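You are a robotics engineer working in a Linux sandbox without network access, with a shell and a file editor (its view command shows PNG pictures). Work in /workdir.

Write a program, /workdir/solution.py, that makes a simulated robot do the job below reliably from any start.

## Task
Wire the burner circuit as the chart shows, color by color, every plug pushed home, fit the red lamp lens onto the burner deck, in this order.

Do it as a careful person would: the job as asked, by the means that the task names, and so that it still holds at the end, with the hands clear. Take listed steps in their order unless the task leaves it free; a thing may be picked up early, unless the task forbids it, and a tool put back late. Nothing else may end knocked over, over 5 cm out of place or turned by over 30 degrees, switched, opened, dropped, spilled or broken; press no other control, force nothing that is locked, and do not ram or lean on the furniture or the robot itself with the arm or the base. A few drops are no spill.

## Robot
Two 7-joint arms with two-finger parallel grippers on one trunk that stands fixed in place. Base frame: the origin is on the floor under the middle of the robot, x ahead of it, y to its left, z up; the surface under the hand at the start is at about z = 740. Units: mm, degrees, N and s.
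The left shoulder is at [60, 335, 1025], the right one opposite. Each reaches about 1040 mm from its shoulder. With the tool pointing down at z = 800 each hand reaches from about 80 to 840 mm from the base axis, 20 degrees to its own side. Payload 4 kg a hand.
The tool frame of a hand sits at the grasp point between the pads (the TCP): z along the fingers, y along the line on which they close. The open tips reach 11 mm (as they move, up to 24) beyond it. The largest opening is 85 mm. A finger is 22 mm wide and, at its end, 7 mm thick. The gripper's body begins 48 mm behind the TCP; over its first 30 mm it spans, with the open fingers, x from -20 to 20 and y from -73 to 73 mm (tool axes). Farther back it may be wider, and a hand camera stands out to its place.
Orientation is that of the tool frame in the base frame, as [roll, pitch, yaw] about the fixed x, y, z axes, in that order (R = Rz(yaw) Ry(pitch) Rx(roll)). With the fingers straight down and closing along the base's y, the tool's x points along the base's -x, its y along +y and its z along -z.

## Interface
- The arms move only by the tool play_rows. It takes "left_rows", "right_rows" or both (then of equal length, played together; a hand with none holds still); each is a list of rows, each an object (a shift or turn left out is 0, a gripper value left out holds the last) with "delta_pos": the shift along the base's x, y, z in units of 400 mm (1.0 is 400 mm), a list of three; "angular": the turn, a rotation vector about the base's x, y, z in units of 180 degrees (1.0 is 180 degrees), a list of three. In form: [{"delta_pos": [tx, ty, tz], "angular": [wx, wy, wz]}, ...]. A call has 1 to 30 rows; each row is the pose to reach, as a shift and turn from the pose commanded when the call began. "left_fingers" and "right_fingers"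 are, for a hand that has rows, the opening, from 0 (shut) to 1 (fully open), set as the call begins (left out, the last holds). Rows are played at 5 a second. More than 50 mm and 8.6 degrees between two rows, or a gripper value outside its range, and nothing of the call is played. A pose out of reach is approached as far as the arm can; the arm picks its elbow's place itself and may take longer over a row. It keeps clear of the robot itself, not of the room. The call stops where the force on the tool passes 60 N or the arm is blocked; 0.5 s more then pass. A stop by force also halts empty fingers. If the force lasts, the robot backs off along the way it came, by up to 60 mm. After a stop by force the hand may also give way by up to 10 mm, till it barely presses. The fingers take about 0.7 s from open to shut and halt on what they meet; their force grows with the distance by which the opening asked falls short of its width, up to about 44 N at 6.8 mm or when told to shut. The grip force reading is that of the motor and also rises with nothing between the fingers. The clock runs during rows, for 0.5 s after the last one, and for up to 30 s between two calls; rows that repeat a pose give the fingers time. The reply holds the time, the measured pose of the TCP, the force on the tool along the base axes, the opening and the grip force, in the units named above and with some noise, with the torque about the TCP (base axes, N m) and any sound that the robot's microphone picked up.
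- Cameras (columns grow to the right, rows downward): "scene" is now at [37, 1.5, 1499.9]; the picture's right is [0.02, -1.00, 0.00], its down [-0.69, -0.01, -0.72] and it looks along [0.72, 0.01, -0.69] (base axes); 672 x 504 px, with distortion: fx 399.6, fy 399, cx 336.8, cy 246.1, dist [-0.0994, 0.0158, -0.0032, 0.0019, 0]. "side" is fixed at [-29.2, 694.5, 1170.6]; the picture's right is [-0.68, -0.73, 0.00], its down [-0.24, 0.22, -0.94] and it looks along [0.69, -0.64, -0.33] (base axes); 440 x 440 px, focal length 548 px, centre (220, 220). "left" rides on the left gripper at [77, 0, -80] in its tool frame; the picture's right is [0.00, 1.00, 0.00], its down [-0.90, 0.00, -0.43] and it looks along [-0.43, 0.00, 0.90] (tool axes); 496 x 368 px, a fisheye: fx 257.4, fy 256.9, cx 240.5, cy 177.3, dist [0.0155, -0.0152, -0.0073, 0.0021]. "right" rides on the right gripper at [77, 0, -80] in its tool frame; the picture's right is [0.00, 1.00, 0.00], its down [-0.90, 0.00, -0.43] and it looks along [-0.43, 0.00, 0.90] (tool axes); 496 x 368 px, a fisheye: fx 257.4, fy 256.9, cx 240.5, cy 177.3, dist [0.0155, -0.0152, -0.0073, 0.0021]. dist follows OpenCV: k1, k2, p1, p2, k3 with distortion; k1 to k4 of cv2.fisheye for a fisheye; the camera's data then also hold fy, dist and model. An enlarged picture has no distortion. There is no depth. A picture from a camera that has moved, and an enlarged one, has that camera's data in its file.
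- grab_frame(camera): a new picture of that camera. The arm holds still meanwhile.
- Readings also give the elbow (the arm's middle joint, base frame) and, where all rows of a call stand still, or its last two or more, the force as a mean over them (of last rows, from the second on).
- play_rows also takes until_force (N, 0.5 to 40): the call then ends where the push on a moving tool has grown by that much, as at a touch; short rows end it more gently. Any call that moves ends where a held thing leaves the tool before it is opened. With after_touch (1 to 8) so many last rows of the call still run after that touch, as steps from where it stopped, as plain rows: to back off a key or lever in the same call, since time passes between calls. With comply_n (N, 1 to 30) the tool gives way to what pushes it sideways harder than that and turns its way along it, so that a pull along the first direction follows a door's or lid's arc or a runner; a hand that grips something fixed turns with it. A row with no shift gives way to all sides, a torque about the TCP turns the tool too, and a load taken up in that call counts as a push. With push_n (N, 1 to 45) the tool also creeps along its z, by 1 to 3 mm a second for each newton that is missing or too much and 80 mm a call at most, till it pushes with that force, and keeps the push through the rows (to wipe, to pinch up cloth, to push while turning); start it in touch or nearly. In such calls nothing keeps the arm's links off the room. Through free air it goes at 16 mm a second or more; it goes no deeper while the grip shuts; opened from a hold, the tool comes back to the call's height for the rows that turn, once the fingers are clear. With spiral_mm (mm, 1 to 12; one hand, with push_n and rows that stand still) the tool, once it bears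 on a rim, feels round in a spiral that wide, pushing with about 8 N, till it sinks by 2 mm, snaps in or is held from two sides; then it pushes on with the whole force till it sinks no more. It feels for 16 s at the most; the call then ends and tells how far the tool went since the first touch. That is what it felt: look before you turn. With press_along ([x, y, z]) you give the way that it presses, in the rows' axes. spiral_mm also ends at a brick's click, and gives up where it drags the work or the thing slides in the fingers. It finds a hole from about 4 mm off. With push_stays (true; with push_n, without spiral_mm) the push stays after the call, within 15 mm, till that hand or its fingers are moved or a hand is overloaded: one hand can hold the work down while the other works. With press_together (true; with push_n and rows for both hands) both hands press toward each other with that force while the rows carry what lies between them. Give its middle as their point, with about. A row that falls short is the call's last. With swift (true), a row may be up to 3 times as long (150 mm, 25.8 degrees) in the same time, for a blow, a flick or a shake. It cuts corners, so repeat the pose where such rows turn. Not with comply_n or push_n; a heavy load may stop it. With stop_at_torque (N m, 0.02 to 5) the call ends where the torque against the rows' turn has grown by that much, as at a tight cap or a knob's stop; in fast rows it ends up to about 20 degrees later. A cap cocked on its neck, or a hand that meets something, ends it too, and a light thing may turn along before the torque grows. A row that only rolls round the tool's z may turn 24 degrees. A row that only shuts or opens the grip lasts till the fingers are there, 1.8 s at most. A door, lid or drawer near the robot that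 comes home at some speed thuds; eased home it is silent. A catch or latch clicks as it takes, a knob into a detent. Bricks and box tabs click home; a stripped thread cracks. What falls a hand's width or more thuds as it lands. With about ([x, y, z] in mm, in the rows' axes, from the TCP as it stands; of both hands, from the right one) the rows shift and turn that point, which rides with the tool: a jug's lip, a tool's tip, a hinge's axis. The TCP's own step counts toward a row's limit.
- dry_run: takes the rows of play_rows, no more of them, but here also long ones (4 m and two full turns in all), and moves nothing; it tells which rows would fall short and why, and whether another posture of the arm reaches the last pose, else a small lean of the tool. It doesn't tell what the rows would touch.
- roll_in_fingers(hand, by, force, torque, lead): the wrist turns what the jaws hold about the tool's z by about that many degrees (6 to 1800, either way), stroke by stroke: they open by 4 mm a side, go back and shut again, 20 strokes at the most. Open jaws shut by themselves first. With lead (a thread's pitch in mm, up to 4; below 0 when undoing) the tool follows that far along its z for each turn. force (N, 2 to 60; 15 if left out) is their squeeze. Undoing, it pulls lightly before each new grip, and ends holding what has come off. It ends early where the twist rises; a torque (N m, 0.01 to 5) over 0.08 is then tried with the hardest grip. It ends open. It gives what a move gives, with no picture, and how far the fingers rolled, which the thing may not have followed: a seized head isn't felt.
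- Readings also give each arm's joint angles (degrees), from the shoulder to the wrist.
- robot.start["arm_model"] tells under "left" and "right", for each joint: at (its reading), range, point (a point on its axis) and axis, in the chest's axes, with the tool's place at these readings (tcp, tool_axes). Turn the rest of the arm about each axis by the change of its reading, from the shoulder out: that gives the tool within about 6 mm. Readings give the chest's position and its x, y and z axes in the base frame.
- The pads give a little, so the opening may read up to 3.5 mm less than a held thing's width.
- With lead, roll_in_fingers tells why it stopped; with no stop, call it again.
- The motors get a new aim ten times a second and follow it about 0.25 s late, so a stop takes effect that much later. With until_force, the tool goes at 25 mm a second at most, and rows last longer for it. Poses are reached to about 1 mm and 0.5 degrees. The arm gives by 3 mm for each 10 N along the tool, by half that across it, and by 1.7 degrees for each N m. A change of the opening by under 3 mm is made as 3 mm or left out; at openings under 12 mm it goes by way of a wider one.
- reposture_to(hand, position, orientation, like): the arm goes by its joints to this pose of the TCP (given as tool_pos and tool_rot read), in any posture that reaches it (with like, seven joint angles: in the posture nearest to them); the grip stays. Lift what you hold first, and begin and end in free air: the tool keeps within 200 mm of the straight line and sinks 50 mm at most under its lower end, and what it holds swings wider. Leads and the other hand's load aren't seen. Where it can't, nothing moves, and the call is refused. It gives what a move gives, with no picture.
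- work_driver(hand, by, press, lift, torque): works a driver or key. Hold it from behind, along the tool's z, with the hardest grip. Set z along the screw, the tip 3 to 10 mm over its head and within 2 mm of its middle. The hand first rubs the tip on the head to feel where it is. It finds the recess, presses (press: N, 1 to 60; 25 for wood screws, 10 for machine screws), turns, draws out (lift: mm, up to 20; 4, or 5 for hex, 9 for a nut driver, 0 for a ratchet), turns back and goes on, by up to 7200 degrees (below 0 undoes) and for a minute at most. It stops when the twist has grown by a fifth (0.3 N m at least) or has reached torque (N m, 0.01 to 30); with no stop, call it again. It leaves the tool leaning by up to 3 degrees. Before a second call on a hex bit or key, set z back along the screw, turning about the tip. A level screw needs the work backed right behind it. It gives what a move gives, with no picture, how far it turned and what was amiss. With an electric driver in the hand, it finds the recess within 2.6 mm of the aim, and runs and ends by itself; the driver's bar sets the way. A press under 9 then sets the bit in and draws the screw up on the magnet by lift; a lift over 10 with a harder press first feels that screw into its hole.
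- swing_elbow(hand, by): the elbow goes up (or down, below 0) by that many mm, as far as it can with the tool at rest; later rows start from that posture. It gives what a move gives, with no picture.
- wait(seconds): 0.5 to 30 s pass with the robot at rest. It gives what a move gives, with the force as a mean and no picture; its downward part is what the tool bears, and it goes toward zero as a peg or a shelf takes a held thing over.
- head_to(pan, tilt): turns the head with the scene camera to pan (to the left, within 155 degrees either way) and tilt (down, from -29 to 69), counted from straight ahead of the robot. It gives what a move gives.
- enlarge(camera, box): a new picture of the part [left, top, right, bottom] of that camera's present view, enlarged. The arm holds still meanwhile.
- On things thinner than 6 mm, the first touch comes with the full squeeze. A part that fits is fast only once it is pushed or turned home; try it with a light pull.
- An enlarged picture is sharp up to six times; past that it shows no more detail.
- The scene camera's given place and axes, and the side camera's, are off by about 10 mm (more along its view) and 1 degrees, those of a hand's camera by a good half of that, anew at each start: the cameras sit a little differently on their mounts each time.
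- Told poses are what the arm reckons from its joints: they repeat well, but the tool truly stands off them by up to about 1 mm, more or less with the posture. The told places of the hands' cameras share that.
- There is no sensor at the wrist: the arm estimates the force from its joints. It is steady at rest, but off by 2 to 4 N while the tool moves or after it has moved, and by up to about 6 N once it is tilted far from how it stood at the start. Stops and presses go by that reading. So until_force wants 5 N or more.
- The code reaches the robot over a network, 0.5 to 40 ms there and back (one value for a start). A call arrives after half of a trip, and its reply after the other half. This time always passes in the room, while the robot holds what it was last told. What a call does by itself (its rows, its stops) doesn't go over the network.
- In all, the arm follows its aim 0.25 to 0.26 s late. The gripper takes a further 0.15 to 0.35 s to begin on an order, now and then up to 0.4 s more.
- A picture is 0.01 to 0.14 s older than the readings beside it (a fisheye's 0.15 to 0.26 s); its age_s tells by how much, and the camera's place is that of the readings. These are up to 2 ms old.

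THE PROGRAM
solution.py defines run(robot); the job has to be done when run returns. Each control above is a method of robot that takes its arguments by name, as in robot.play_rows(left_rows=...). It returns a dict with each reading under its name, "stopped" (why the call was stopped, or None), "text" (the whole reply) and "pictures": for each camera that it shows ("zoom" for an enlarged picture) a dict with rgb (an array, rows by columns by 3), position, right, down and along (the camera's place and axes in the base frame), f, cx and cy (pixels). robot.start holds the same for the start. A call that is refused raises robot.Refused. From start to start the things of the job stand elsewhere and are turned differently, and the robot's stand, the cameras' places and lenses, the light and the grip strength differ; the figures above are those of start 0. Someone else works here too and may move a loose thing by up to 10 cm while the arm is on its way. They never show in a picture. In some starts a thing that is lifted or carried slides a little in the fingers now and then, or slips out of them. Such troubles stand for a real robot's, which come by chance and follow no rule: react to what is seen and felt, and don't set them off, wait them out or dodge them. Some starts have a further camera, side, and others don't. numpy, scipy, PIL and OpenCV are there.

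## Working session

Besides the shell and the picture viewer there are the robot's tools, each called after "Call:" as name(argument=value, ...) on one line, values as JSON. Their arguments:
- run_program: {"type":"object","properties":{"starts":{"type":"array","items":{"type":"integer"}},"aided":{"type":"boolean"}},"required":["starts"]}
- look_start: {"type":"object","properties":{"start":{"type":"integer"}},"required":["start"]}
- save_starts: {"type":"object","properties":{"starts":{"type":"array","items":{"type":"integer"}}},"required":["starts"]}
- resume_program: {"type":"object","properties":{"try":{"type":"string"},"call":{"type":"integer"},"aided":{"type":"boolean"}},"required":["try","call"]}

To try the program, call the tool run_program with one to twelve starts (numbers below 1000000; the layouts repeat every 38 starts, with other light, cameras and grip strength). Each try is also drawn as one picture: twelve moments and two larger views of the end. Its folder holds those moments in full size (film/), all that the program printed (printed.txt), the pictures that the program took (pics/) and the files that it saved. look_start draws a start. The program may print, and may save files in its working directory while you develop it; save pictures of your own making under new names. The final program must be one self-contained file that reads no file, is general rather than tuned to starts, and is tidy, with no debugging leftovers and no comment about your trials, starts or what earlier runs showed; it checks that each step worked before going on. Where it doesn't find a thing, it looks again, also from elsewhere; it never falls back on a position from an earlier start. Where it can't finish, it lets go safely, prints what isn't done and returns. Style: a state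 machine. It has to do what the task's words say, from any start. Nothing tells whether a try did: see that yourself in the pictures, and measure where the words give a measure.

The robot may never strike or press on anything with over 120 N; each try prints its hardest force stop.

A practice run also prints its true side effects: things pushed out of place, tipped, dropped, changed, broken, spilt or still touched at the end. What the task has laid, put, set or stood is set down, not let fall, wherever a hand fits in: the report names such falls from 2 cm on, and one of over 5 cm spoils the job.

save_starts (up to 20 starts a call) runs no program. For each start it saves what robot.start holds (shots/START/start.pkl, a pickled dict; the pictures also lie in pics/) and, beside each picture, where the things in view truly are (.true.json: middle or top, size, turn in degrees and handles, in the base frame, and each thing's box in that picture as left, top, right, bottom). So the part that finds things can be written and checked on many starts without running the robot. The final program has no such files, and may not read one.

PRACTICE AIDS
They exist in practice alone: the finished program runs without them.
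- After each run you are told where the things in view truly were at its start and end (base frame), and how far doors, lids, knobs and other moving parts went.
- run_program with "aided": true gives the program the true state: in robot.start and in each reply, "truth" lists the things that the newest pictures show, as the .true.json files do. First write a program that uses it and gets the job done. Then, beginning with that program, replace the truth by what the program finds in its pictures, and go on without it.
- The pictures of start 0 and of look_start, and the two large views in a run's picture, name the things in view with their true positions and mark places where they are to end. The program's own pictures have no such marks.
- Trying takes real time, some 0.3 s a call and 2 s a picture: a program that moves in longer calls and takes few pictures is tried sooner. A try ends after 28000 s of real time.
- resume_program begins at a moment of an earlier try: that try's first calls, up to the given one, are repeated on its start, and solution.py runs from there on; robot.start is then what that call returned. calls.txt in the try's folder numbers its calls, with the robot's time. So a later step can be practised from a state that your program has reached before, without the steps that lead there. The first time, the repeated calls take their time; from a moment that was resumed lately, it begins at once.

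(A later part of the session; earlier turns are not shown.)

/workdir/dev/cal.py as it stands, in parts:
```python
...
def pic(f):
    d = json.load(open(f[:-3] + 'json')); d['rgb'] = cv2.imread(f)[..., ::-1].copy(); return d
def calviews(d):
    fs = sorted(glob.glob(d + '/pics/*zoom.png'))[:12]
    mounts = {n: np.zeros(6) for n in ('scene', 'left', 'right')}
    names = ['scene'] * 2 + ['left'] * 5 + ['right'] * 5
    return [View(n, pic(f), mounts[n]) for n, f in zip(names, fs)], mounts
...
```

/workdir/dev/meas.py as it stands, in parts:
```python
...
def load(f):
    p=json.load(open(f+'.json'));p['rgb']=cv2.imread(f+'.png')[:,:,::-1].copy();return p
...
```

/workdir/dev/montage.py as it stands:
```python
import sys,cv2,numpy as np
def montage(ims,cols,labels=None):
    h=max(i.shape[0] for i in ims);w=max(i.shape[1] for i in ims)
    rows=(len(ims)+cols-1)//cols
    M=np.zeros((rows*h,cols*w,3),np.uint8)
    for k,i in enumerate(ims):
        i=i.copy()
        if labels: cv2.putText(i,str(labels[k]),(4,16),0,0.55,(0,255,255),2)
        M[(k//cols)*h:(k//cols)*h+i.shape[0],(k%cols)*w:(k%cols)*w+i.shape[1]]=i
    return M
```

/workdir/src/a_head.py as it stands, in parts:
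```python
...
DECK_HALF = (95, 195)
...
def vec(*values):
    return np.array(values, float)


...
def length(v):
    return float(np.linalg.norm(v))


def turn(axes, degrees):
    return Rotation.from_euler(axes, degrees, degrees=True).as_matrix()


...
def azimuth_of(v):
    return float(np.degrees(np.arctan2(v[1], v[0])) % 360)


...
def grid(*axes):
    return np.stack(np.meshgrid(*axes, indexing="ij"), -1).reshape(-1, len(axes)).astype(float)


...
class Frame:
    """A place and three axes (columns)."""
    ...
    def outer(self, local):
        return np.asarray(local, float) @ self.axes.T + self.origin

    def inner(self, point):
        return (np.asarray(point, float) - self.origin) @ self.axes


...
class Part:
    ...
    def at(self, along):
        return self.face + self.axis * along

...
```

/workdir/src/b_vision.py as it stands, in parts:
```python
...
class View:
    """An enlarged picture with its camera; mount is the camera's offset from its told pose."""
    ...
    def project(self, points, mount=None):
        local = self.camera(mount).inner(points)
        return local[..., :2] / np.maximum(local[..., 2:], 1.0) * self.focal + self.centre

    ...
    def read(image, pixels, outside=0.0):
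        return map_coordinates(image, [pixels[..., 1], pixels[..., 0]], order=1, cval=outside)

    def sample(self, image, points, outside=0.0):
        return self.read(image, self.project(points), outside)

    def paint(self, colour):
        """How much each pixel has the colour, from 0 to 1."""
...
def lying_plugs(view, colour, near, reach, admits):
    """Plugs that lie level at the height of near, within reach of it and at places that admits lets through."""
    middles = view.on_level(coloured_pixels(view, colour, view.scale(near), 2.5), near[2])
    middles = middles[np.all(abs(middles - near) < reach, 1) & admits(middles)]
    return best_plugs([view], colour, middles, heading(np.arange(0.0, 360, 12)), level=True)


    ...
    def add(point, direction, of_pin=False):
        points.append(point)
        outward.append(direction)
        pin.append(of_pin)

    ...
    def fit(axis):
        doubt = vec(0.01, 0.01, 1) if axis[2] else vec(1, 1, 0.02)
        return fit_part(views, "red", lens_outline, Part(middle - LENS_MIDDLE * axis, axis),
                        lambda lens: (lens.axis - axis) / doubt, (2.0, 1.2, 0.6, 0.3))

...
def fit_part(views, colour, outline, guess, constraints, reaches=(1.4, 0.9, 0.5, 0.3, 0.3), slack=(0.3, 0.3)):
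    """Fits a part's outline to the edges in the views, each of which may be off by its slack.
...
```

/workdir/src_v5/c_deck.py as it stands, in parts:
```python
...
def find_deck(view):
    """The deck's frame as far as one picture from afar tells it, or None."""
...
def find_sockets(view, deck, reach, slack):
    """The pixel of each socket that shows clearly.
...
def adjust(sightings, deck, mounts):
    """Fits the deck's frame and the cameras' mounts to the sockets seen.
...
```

View /workdir/view/a.png

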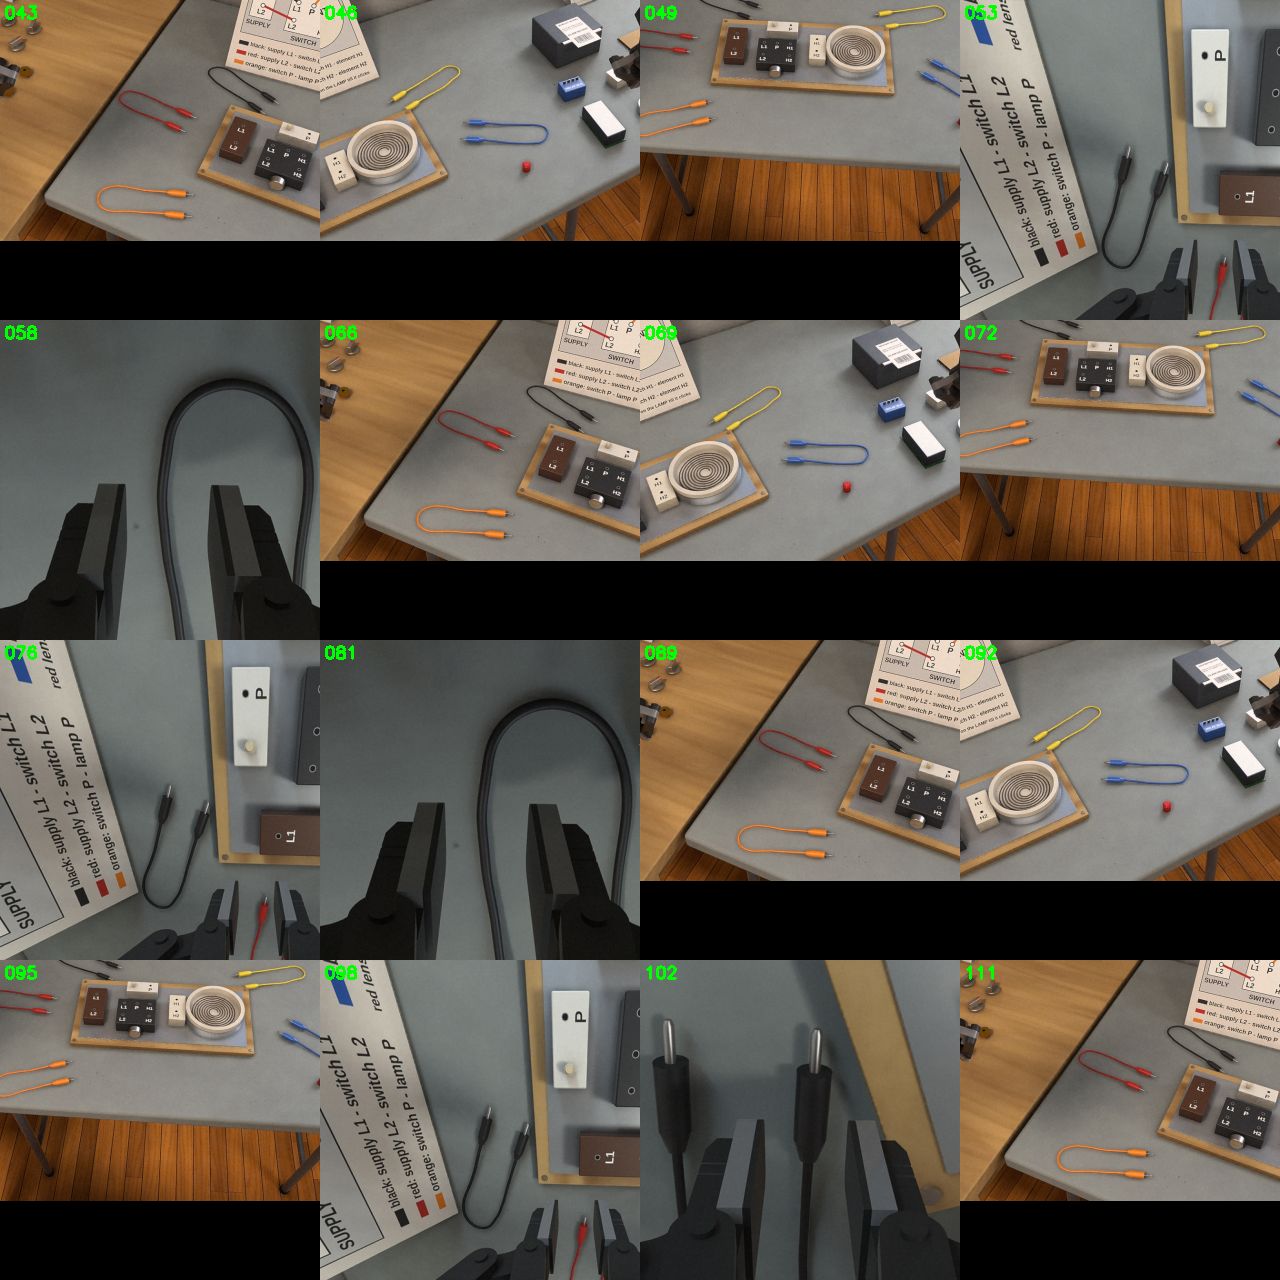

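```bash
cd /workdir && cat dev/lib.py | head -40; ls shots | wc -l; ls shots/17 shots/17/pics; python - <<'EOF'
import json,glob,numpy as np
for n in range(38):
    T=json.load(open(glob.glob(f'/workdir/shots/{n}/pics/*scene.true.json')[0]))
    if n==17: print(str(T)[:900])
EOF
grep -h "> adjust" runs/0[23]*_start*/log.txt | tail -2 | cut -c1-400
```

```text
import sys,glob,pickle,time,json
sys.path.insert(0,'/workdir/dev')
from montage import montage
for f in sorted(glob.glob('/workdir/src/*.py')): exec(compile(open(f).read(),f,'exec'))
np.set_printoptions(suppress=True,precision=2,linewidth=170)
def draw(view,plugs,size=400,crop=None):
    I=np.clip(view.rgb[:,:,::-1],0,255).astype(np.uint8).copy()
    o=np.zeros(2);k=size/max(I.shape)
    if crop is not None and plugs:
        c=view.project(plugs[0].at(-8));r=crop*view.scale(plugs[0].face);o=c-r;k=size/(2*r)
    I=cv2.warpAffine(I,np.array([[k,0,-o[0]*k],[0,k,-o[1]*k]]),(size,size),flags=cv2.INTER_CUBIC)
    for p in plugs:
        P=(lens_outline if getattr(p,'lens',0) else plug_outline)(p,view.camera().origin)[0]
        for u,h in zip((view.project(P)-o)*k,view.hidden(P)):
            if abs(u).max()<5000: cv2.circle(I,(int(u[0]*8),int(u[1]*8)),8,(255,0,255) if h else (0,255,0),-1,cv2.LINE_AA,3)
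    return I
def rundir(r):
    ds=sorted(glob.glob('/workdir/runs/*'))
    return ds[-1] if r=='-' else [d for d in ds if d.split('/')[-1].startswith(str(r))][0]
def loadv(r,n):
    d=pickle.load(open(rundir(r)+'/v/%04d.pkl'%n,'rb'))
    v=View(d['name'],d['picture'],d['mount'],[(Frame(a,b),o) for a,b,o in d['hands']]);v.d=d;v.n=n;v.truth=d['truth']
    v.deck=d['deck'] and Frame(*d['deck']);return v
def fits(r):
    out={}
    try:
      with open(rundir(r)+'/fits.pkl','rb') as f:
        while True:
            ns,ps,*l=pickle.load(f); P=[Part(*p) for p in ps]
            for p in P: p.lens=l and l[0]
            for n in ns: out[n]=P
    except (EOFError,FileNotFoundError): return out
38
shots/17:
pics
start.pkl

shots/17/pics:
000_left.json
000_left.png
000_left.true.json
000_right.json
000_right.png
000_right.true.json
000_scene.json
000_scene.png
000_scene.true.json
000_side.json
000_side.png
000_side.true.json
{'time_s': 0.0, 'things': [{'name': 'black wire', 'centre': [816.0, 212.0, 743.0], 'corners': [[769.0, 159.0, 745.0], [809.0, 141.0, 745.0], [852.0, 253.0, 742.0], [823.0, 268.0, 742.0]], 'top_z': 745.0, 'box': [242, 188, 282, 206]}, {'name': 'black bullet plug', 'centre': [760.0, 139.0, 745.0], 'size': [11.0, 11.0, 46.0], 'yaw': 151.0, 'tilt': 90, 'foot_top_z': [740.0, 751.0], 'box': [275, 205, 289, 211]}, {'name': 'black bullet plug', 'centre': [801.0, 122.0, 745.0], 'size': [11.0, 11.0, 46.0], 'yaw': -18.0, 'tilt': 90, 'foot_top_z': [740.0, 751.0], 'box': [281, 195, 296, 201]}, {'name': 'red wire', 'centre': [675.0, 355.0, 743.0], 'corners': [[645.0, 290.0, 745.0], [689.0, 285.0, 745.0], [696.0, 405.0, 742.0], [665.0, 408.0, 742.0]], 'top_z': 745.0, 'box': [184, 225, 228, 239]}, {'name': 'red bullet plug', 'centre': [642.0, 270.0, 745.0], 'size': [11.0,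 11.0, 46.0], 'yaw': 169.0, 'til
   > adjust 0.1s (array([548.4,  45.6, 739.6]), 0.05, 0.03, [10, 10, 7, 7, 10, 9, 6, 9, 10], {'scene': array([ 5.2, -0.7, -7.4,  0.4,  0.4, -2.1]), 'left': array([ 3.3, -1.5, -4.4, -0.1,  0.1,  0.1]), 'right': array([-4.4, -2.3,  1. ,  1.2,  0.2,  0.4])})
   > adjust 0.1s (array([548.4,  45.6, 739.6]), 0.05, 0.03, [10, 10, 7, 7, 10, 9, 6, 9, 10], {'scene': array([ 5.1, -0.7, -7.4,  0.4,  0.4, -2.1]), 'left': array([ 3.3, -1.5, -4.4, -0.1,  0.1,  0.1]), 'right': array([-4.4, -2.3,  1. ,  1.2,  0.2,  0.4])})
```

```bash
cd /workdir && cat > dev/lay.py <<'EOF'
exec(open('/workdir/dev/cal.py').read().split("if __name__")[0])
import re
rows = []
for n in range(38):
    T = json.load(open(f'/workdir/shots/{n}/pics/000_scene.true.json'))['things']
    D = vec(*[t for t in T if t['name'] == 'burner deck'][0]['centre'])
    s = ''
    for c in ('black', 'red', 'orange', 'yellow', 'blue'):
        P = [vec(*t['centre']) - D for t in T if t['name'] == c + ' bullet plug']
        room = [np.max(abs(p[:2]) - DECK_HALF) for p in P]
        if P and (min(room) < 40 or any(p[0] > 110 and abs(p[1]) < 200 for p in P)):
            s += f' {c}:' + ' '.join(f'({p[0]:.0f},{p[1]:.0f} r{r:.0f})' for p, r in zip(P, room))
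    if s: print(n, D[:2], s)
M = []; E = []
for f in sorted(glob.glob('/workdir/runs/0*_start*/log.txt')):
    L = open(f).read().splitlines()
    a = [l for l in L if '> adjust' in l]; d = [l for l in L if '> find_deck' in l]
    if len(a) >= 4 and d:
        try:
            r = eval(a[3].split('s ', 1)[1], {'array': np.array, 'np': np}); r0 = eval(d[0].split('s ', 1)[1], {'array': np.array, 'np': np})
        except Exception as e: continue
        M.append(np.concatenate(list(r[4].values()))); E.append([*(r0[0] - r[0])[:2], (r0[1] + 180) % 360 - 180])
M = np.unique(np.round(M), axis=0) if 0 else np.array(M); E = np.array(E)
print(len(M)); print('std', M.std(0)); print('max', abs(M).max(0)); print('deck err std', E.std(0), 'max', abs(E).max(0)); print(np.sort(abs(E[:, 0]))[-12:])
EOF
python dev/lay.py
```

```text
0 [648.  -5.]  red:(-9,219 r24) (35,221 r26)
1 [598.  45.]  black:(55,228 r33) (84,225 r30) yellow:(132,-228 r37) (173,-211 r78)
3 [598. -55.]  red:(-54,240 r45) (-15,234 r39) blue:(-69,-239 r44) (-28,-221 r26)
4 [648.  -5.]  orange:(-28,229 r34) (17,230 r35) yellow:(53,-233 r38) (97,-234 r39)
5 [598. -55.]  blue:(76,-229 r34) (120,-236 r41)
6 [648. -55.]  red:(-60,243 r48) (-26,216 r21)
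7 [648.  95.]  blue:(-123,-204 r28) (-86,-226 r31)
8 [498.  45.]  black:(107,207 r12) (151,206 r56) yellow:(29,-222 r27) (73,-223 r28)
10 [648.  -5.]  black:(110,164 r15) (153,174 r58)
11 [598. -55.]  red:(-170,168 r75) (-128,182 r33) orange:(-37,224 r29) (7,228 r33) yellow:(62,-225 r30) (104,-210 r15)
12 [598.  45.]  red:(-24,230 r35) (20,235 r40) blue:(-156,-242 r61) (-120,-218 r25)
13 [648.  -5.]  red:(-43,225 r30) (1,230 r35)
14 [598. -55.]  red:(2,246 r51) (38,222 r27) blue:(-166,-175 r71) (-129,-151 r34)
15 [648.  -5.]  red:(-167,118 r72) (-129,139 r34) yellow:(46,-239 r44) (87,-224 r29) blue:(-148,-129 r53) (-110,-151 r15)
16 [648.  -5.]  orange:(-153,202 r58) (-110,210 r15)
17 [648.  -5.]  black:(112,144 r17) (153,127 r58) yellow:(103,-197 r8) (145,-184 r50)
18 [598.  45.]  red:(-58,247 r52) (-16,234 r39) blue:(-37,-223 r28) (7,-228 r33)
19 [598.  45.]  yellow:(96,-218 r23) (140,-224 r45)
20 [648.  -5.]  black:(86,218 r23) (122,243 r48)
22 [598.  45.]  yellow:(145,-196 r50) (186,-178 r91)
23 [598. -55.]  black:(33,241 r46) (76,231 r36) yellow:(105,-173 r10) (149,-171 r54)
24 [548.  45.]  orange:(-62,231 r36) (-19,221 r26)
25 [648.  -5.]  red:(-64,222 r27) (-20,219 r24)
26 [648.  -5.]  black:(151,156 r56) (192,172 r97) yellow:(66,-233 r38) (108,-247 r52)
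28 [598.  45.]  black:(123,210 r28) (161,188 r66) blue:(-135,-234 r40) (-94,-217 r22)
29 [598. -55.]  yellow:(103,-223 r28) (146,-215 r51) blue:(-62,-227 r32) (-18,-224 r29)
30 [648.  45.]  black:(92,250 r55) (129,225 r34) yellow:(85,-221 r26) (129,-216 r34)
31 [498.  45.]  orange:(-153,172 r58) (-116,197 r21) yellow:(100,-222 r27) (144,-223 r49)
32 [648.  -5.]  blue:(-58,-243 r48) (-20,-222 r27)
33 [598.  45.]  black:(61,222 r27) (103,212 r17)
34 [648.  -5.]  red:(-147,174 r52) (-126,158 r31)
37 [648.  95.]  orange:(-166,147 r71) (-123,157 r28)
45
std [ 4.7   4.86 12.54  0.44  0.59  0.54  3.56  3.2   5.96  0.33  0.46  0.3   3.46  2.93  6.17  0.42  0.3   0.4 ]
max [11.1 12.5 32.2  1.1  1.4  2.1 11.2  6.7 12.7  1.   1.1  0.7  8.6  6.2 12.5  1.2  0.8  0.7]
deck err std [12.93 11.37  0.91] max [32.3 26.6  2.5]
[13.9 14.7 15.9 17.8 17.8 18.1 20.  20.7 20.9 23.8 32.2 32.3]
```

```bash
cd /workdir && python - <<'EOF'
exec(open('/workdir/dev/cal.py').read().split("if __name__")[0])
# top-down rectification of the first survey picture of each run, round the deck, to see where the chart stands
import pickle
ims=[];seen=set()
for d in sorted(glob.glob('/workdir/runs/0[23]*_start*'),reverse=True):
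    n=int(d.split('start')[1])%38
    if n in seen: continue
    try:
        views,mounts=calviews(d); deck=find_deck(views[0])
    except Exception as e: continue
    if deck is None: continue
    seen.add(n)
    xs=np.arange(330,-130,-2.5); ys=np.arange(380,-380,-2.5)
    P=deck.outer(grid(xs,ys,(0,))).reshape(len(xs),len(ys),3)
    im=np.stack([views[0].sample(views[0].rgb[...,c],P) for c in (2,1,0)],-1).astype(np.uint8).copy()
    for x in (150,200,250): cv2.line(im,(0,int((330-x)/2.5)),(40,int((330-x)/2.5)),(0,255,0),1); cv2.line(im,(264,int((330-x)/2.5)),(304,int((330-x)/2.5)),(0,255,0),1)
    cv2.putText(im,f'{n} x{deck.origin[0]:.0f}',(4,14),0,0.5,(0,255,255),2); ims.append((n,im))
ims=[im for n,im in sorted(ims,key=lambda t:t[0])]
print(len(ims))
ims=[im[:130] for im in ims]
while len(ims)%4: ims.append(ims[0]*0)
cv2.imwrite('/workdir/view/a.png',np.vstack([np.hstack(ims[i:i+4]) for i in range(0,len(ims),4)]))
EOF
```

```text
37
```

View /workdir/view/a.png

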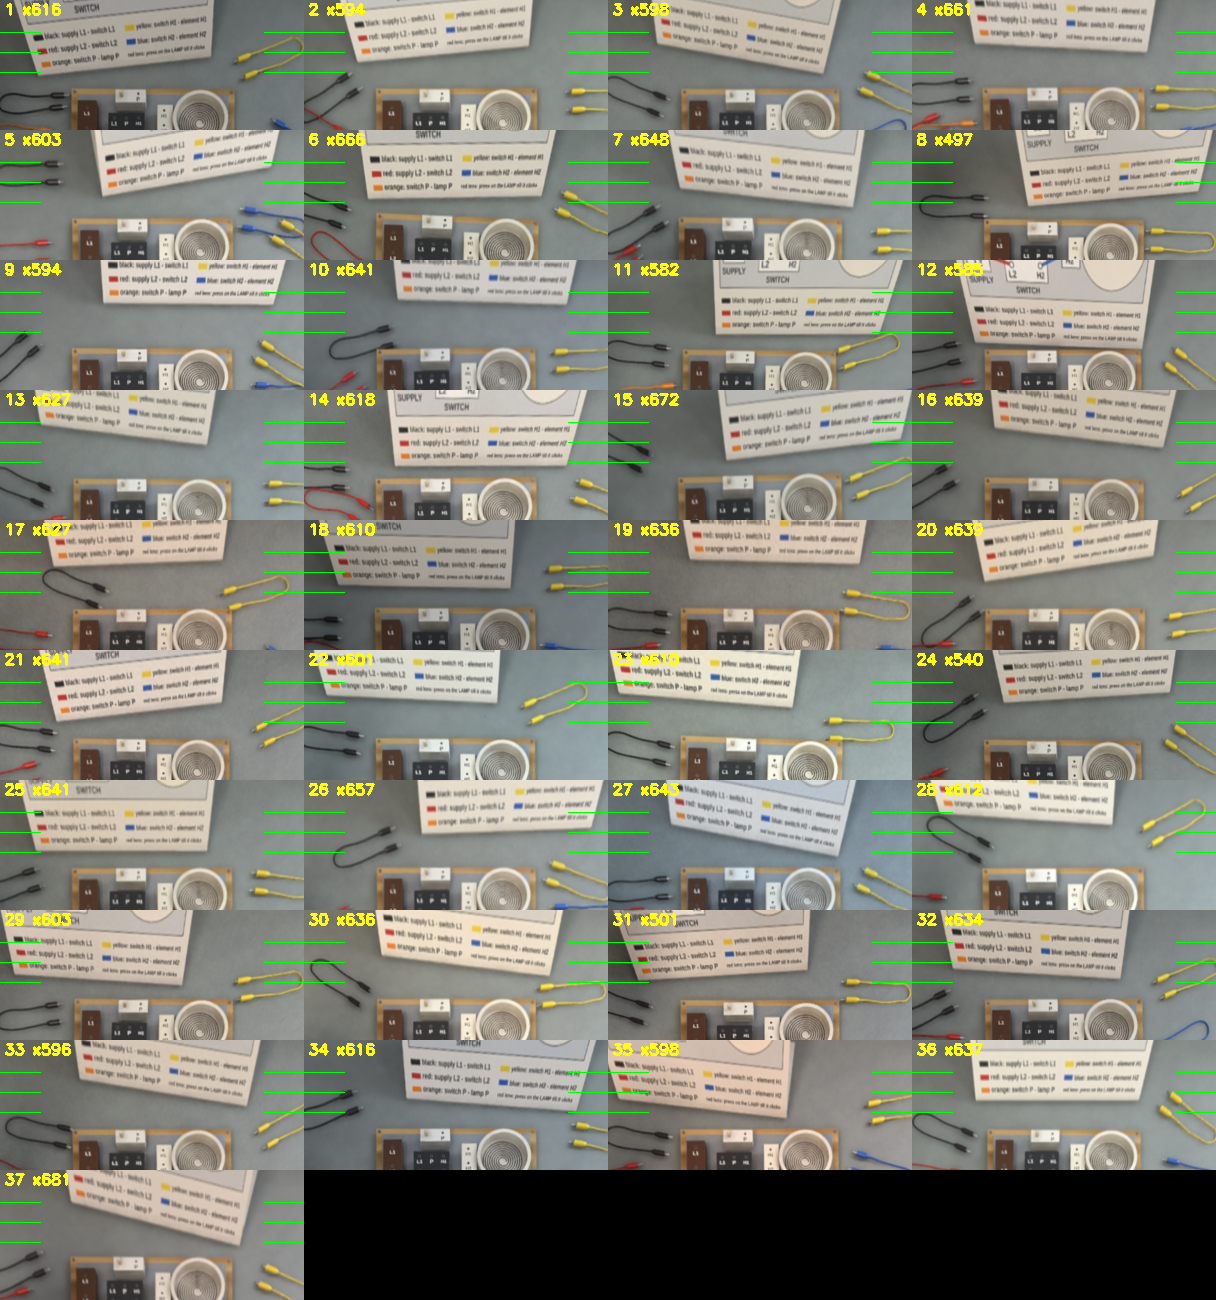

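```bash
cd /workdir && python - <<'EOF'
exec(open('/workdir/dev/cal.py').read().split("if __name__")[0])
import pickle
for d in ['034_start48','034_start49','034_start50','034_start53','034_start62']:
    d='/workdir/runs/'+d
    vs=sorted(glob.glob(d+'/v/*.pkl'))
    last=[pickle.load(open(v,'rb')) for v in vs[12:15]]
    mount=[l for l in last if l['name']=='scene'][0]['mount']; deck=Frame(*last[0]['deck'])
    f=sorted(glob.glob(d+'/pics/*scene.png'))[1]
    p=pic(f); K=np.array([[p['f'],0,p['cx']],[0,p.get('fy',p['f']),p['cy']],[0,0,1]])
    K2=np.array([[p['f']*3,0,p['cx']*3],[0,p['f']*3,p['cy']*3],[0,0,1]])
    m=cv2.initUndistortRectifyMap(K,np.array(p['dist']),None,K2,(672*3,504*3),cv2.CV_32FC1)
    p['rgb']=cv2.remap(p['rgb'],*m,cv2.INTER_CUBIC); p['f']*=3;p['cx']*=3;p['cy']*=3
    v=View('scene',p,mount)
    g=v.rgb.mean(2); seed=v.project(deck.outer((260,0,40)))
    thr=np.percentile(g[int(seed[1])-60:int(seed[1])+60,int(seed[0])-100:int(seed[0])+100],85)*0.85
    b=cv2.morphologyEx((g>thr).astype(np.uint8),cv2.MORPH_OPEN,np.ones((3,3)))
    cs,_=cv2.findContours(b,cv2.RETR_EXTERNAL,cv2.CHAIN_APPROX_SIMPLE)
    c=[c for c in cs if cv2.pointPolygonTest(c,tuple(seed),False)>0]
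    if not c: print('none');continue
    q=cv2.approxPolyDP(cv2.convexHull(c[0]),12,True)[:,0].astype(float)
    if len(q)!=4: print(q);continue
    def model(x):
        F=Frame(deck.outer((x[0],x[1],0)),turn('z',x[2])@turn('y',x[3]))
        return v.project(F.outer([(0,x[4],0),(0,-x[4],0),(0,x[4],x[5]),(0,-x[4],x[5])]))
    q=q[np.argsort(-q[:,1])]; q=np.concatenate([q[:2][np.argsort(q[:2,0])],q[2:][np.argsort(q[2:,0])]])
    r=least_squares(lambda x:(model(x)-q).ravel(),[180,0,0,15,210,290]); print(d[-11:],r.x,abs(r.fun).max(),q[2:].ravel())
EOF
```

```text
034_start48 [230.11 -67.92  -1.76  30.33 210.37 300.2 ] 0.56080375455997 [ 887.  211. 1334.  222.]
034_start49 [ 164.45 -100.12    0.61   29.02  211.39  294.01] 1.128856620856709 [ 967.  260. 1473.  262.]
[[ 672.  270.]
 [1187.  284.]
 [1157.  623.]
 [ 798.  610.]
 [ 702.  584.]]
034_start53 [ 169.93 -129.09    4.86   28.74  208.89  299.98] 0.5234868829244306 [ 898.  232. 1329.  205.]
034_start62 [218.56 -60.98   3.94  28.51 209.13 300.18] 0.5096057781352101 [ 785.  314. 1215.  311.]
```

```bash
cd /workdir && grep -h "> adjust" runs/0[23]*_start*/log.txt | sed 's/.*\(\[[0-9, ]*\]\), {.*/\1/' | awk 'NR%4==0' | sort | uniq -c | sort -k1,1nr | awk '{print NF-1}' | sort | uniq -c; python - <<'EOF'
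exec(open('/workdir/dev/cal.py').read().split("if __name__")[0])
d='/workdir/runs/035_start1005'
views,mounts=calviews(d); deck=find_deck(views.pop(0))
for reach, slack in ((35, 4.0), (20, 3.0), (3, 1.5), (1, 1.0)):
    s = [(v, find_sockets(v, deck, reach, slack)) for v in views]
    deck, miss = adjust([(v, x) for v, x in s if len(x) >= 6], deck, mounts)
print(deck.origin,[len(x[1]) for x in s])
v=View('left',pic(d+'/pics/053_zoom.png'),mounts['left'])
for p in lying_plugs(v,'black',vec(780,140,745.4),150,lambda p:np.ones(len(p),bool)): print(deck.inner(p.at(-12)),azimuth_of(p.axis),p.score)
cv2.imwrite('/workdir/view/a.png',cv2.resize(np.hstack([v.rgb[...,::-1],np.repeat(v.paint('black')[...,None],3,2)*255]),None,fx=1,fy=1))
EOF
```

```text
     18 10
     11 11
      3 9
[647.93  -4.58 738.27] [10, 10, 8, 10, 10, 10, 10, 5, 7, 10, 10]
[ -9.88 130.71   7.13] 179.66665859307358 0.8977451004327546
[153.39 128.93   7.13] 243.91399565670508 0.8608069368638098
[ -3.73 244.45   7.13] 297.9924285820019 0.8377214745556316
[115.77 145.74   7.13] 249.19910856430297 0.8319336360805514
[102.15 246.19   7.13] 242.9064393821495 0.8045952736609616
[162.48 258.91   7.13] 60.90229322802198 0.6985131820459597[ WARN:0@6.585] global loadsave.cpp:1063 imwrite_ Unsupported depth image for selected encoder is fallbacked to CV_8U.
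```

View /workdir/view/a.png

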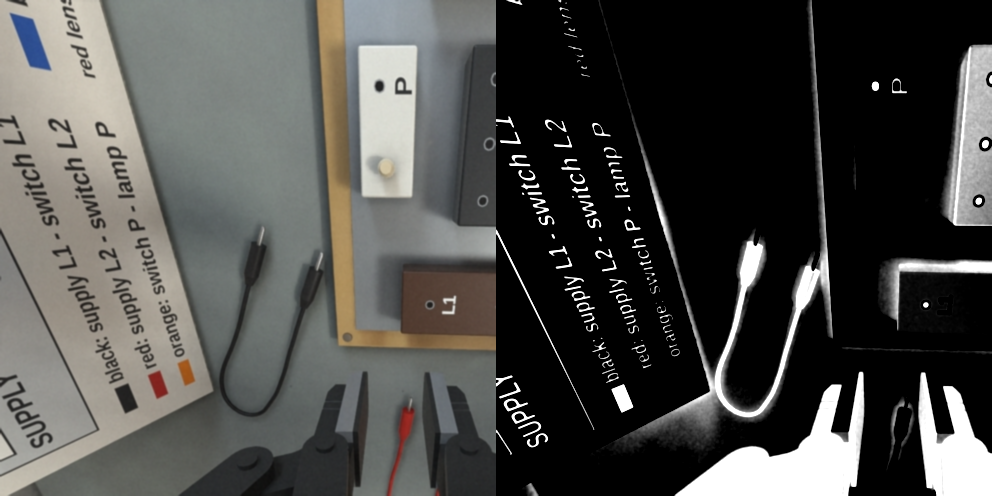

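```bash
cd /workdir && cat > dev/insp.py <<'EOF'
exec(open('/workdir/dev/lib.py').read())
import os
out=[]
for d in sorted(glob.glob('/workdir/runs/0[23]*_start*'))[int(sys.argv[1])::2]:
    for f in sorted(glob.glob(d+'/v/*.pkl')):
        D=pickle.load(open(f,'rb'))
        if D.get('state')!='inspect_wire' or not D['truth']: continue
        v=View(D['name'],D['picture'],D['mount'],[(Frame(a,b),o) for a,b,o in D['hands']]); deck=Frame(*D['deck'])
        T=[t for t in D['truth'] if t['name']==D['colour']+' bullet plug']
        adm=lambda P:(np.max(abs(deck.inner(P)[:,:2])-DECK_HALF,-1)>0)
        near=vec(*D['point'][:2],deck.origin[2]+5.4)
        for p in lying_plugs(v,D['colour'],near,150,adm)[:4]:
            if p.score<0.5: continue
            h=p.face[2]
            q=fit_part([v],D['colour'],plug_outline,p,lambda fit: vec((fit.face[2]-h)/0.5,fit.axis[2]/0.02))
            true=any(length(p.at(-9)-t['centre'])<7 for t in T)
            out.append((true,D['colour'],round(p.score,2),round(q.score,2),os.path.basename(d),f[-8:-4],deck.inner(p.at(-12)).round()[:2].tolist()))
pickle.dump(out,open(f'/tmp/insp{sys.argv[1]}.pkl','wb'))
EOF
(timeout 550 python dev/insp.py 0 & timeout 550 python dev/insp.py 1; wait); python - <<'EOF'
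import pickle,numpy as np
o=pickle.load(open('/tmp/insp0.pkl','rb'))+pickle.load(open('/tmp/insp1.pkl','rb'))
for c in ('black','red','orange','yellow','blue'):
    for t in (True,False):
        a=np.array([x[2:4] for x in o if x[0]==t and x[1]==c])
        if len(a): print(c,t,len(a),'probe',np.percentile(a[:,0],[0,5,50,95,100]).round(2),'fit',np.percentile(a[:,1],[0,5,50,95,100]).round(2))
for x in sorted([x for x in o if x[0]],key=lambda x:x[3])[:10]: print(x)
print()
for x in sorted([x for x in o if not x[0]],key=lambda x:-x[3])[:14]: print(x)
EOF
```

```text
black True 81 probe [0.73 0.75 0.9  0.99 1.  ] fit [0.64 0.78 0.91 1.   1.  ]
black False 119 probe [0.5  0.54 0.67 0.76 0.8 ] fit [0.   0.18 0.4  0.66 0.91]
red True 82 probe [0.78 1.   1.   1.   1.  ] fit [0.48 0.83 0.9  0.93 0.98]
red False 82 probe [0.66 0.66 0.7  0.74 0.77] fit [0.16 0.28 0.4  0.55 0.62]
orange True 76 probe [0.85 0.96 1.   1.   1.  ] fit [0.74 0.83 0.9  1.   1.  ]
orange False 258 probe [0.5  0.54 0.6  0.78 1.  ] fit [0.   0.22 0.34 0.55 0.84]
yellow True 66 probe [0.94 0.97 1.   1.   1.  ] fit [0.71 0.74 0.86 0.93 0.98]
yellow False 66 probe [0.66 0.67 0.7  0.73 0.75] fit [0.06 0.23 0.34 0.62 0.69]
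blue True 66 probe [0.99 1.   1.   1.   1.  ] fit [0.6  0.76 0.88 0.93 0.95]
blue False 66 probe [0.64 0.65 0.68 0.7  0.7 ] fit [0.19 0.27 0.4  0.53 0.64]
(True, 'red', 0.78, 0.48, '023_start9', '0213', [-141.0, -12.0])
(True, 'blue', 1.0, 0.6, '023_start14', '0435', [-128.0, -155.0])
(True, 'blue', 1.0, 0.62, '023_start14', '0435', [-166.0, -179.0])
(True, 'black', 0.88, 0.64, '029_start20', '0044', [87.0, 219.0])
(True, 'black', 0.86, 0.66, '033_start27', '0077', [-208.0, 154.0])
(True, 'yellow', 0.99, 0.71, '025_start18', '0331', [195.0, -244.0])
(True, 'yellow', 1.0, 0.72, '034_start51', '0350', [47.0, -303.0])
(True, 'yellow', 0.99, 0.74, '029_start18', '0348', [195.0, -245.0])
(True, 'red', 1.0, 0.74, '033_start25', '0378', [-194.0, 1.0])
(True, 'black', 0.81, 0.74, '033_start30', '0070', [76.0, 257.0])

(False, 'black', 0.69, 0.91, '033_start25', '0074', [-145.0, 154.0])
(False, 'orange', 1.0, 0.84, '028_start9', '0270', [-139.0, 278.0])
(False, 'orange', 1.0, 0.83, '023_start9', '0310', [-141.0, 276.0])
(False, 'black', 0.64, 0.76, '029_start26', '0044', [106.0, 268.0])
(False, 'black', 0.56, 0.71, '033_start27', '0044', [68.0, 320.0])
(False, 'orange', 0.66, 0.71, '033_start27', '0812', [-303.0, -114.0])
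(False, 'black', 0.6, 0.71, '034_start62', '0044', [275.0, 116.0])
(False, 'yellow', 0.7, 0.69, '029_start28', '0363', [173.0, -241.0])
(False, 'black', 0.67, 0.67, '029_start26', '0044', [266.0, 48.0])
(False, 'yellow', 0.7, 0.67, '034_start60', '0350', [194.0, -194.0])
(False, 'black', 0.72, 0.67, '023_start14', '0044', [81.0, 308.0])
(False, 'orange', 0.66, 0.67, '033_start27', '0680', [-304.0, -114.0])
(False, 'black', 0.72, 0.66, '025_start18', '0044', [224.0, 267.0])
(False, 'blue', 0.7, 0.64, '034_start50', '0446', [-148.0, -258.0])
```

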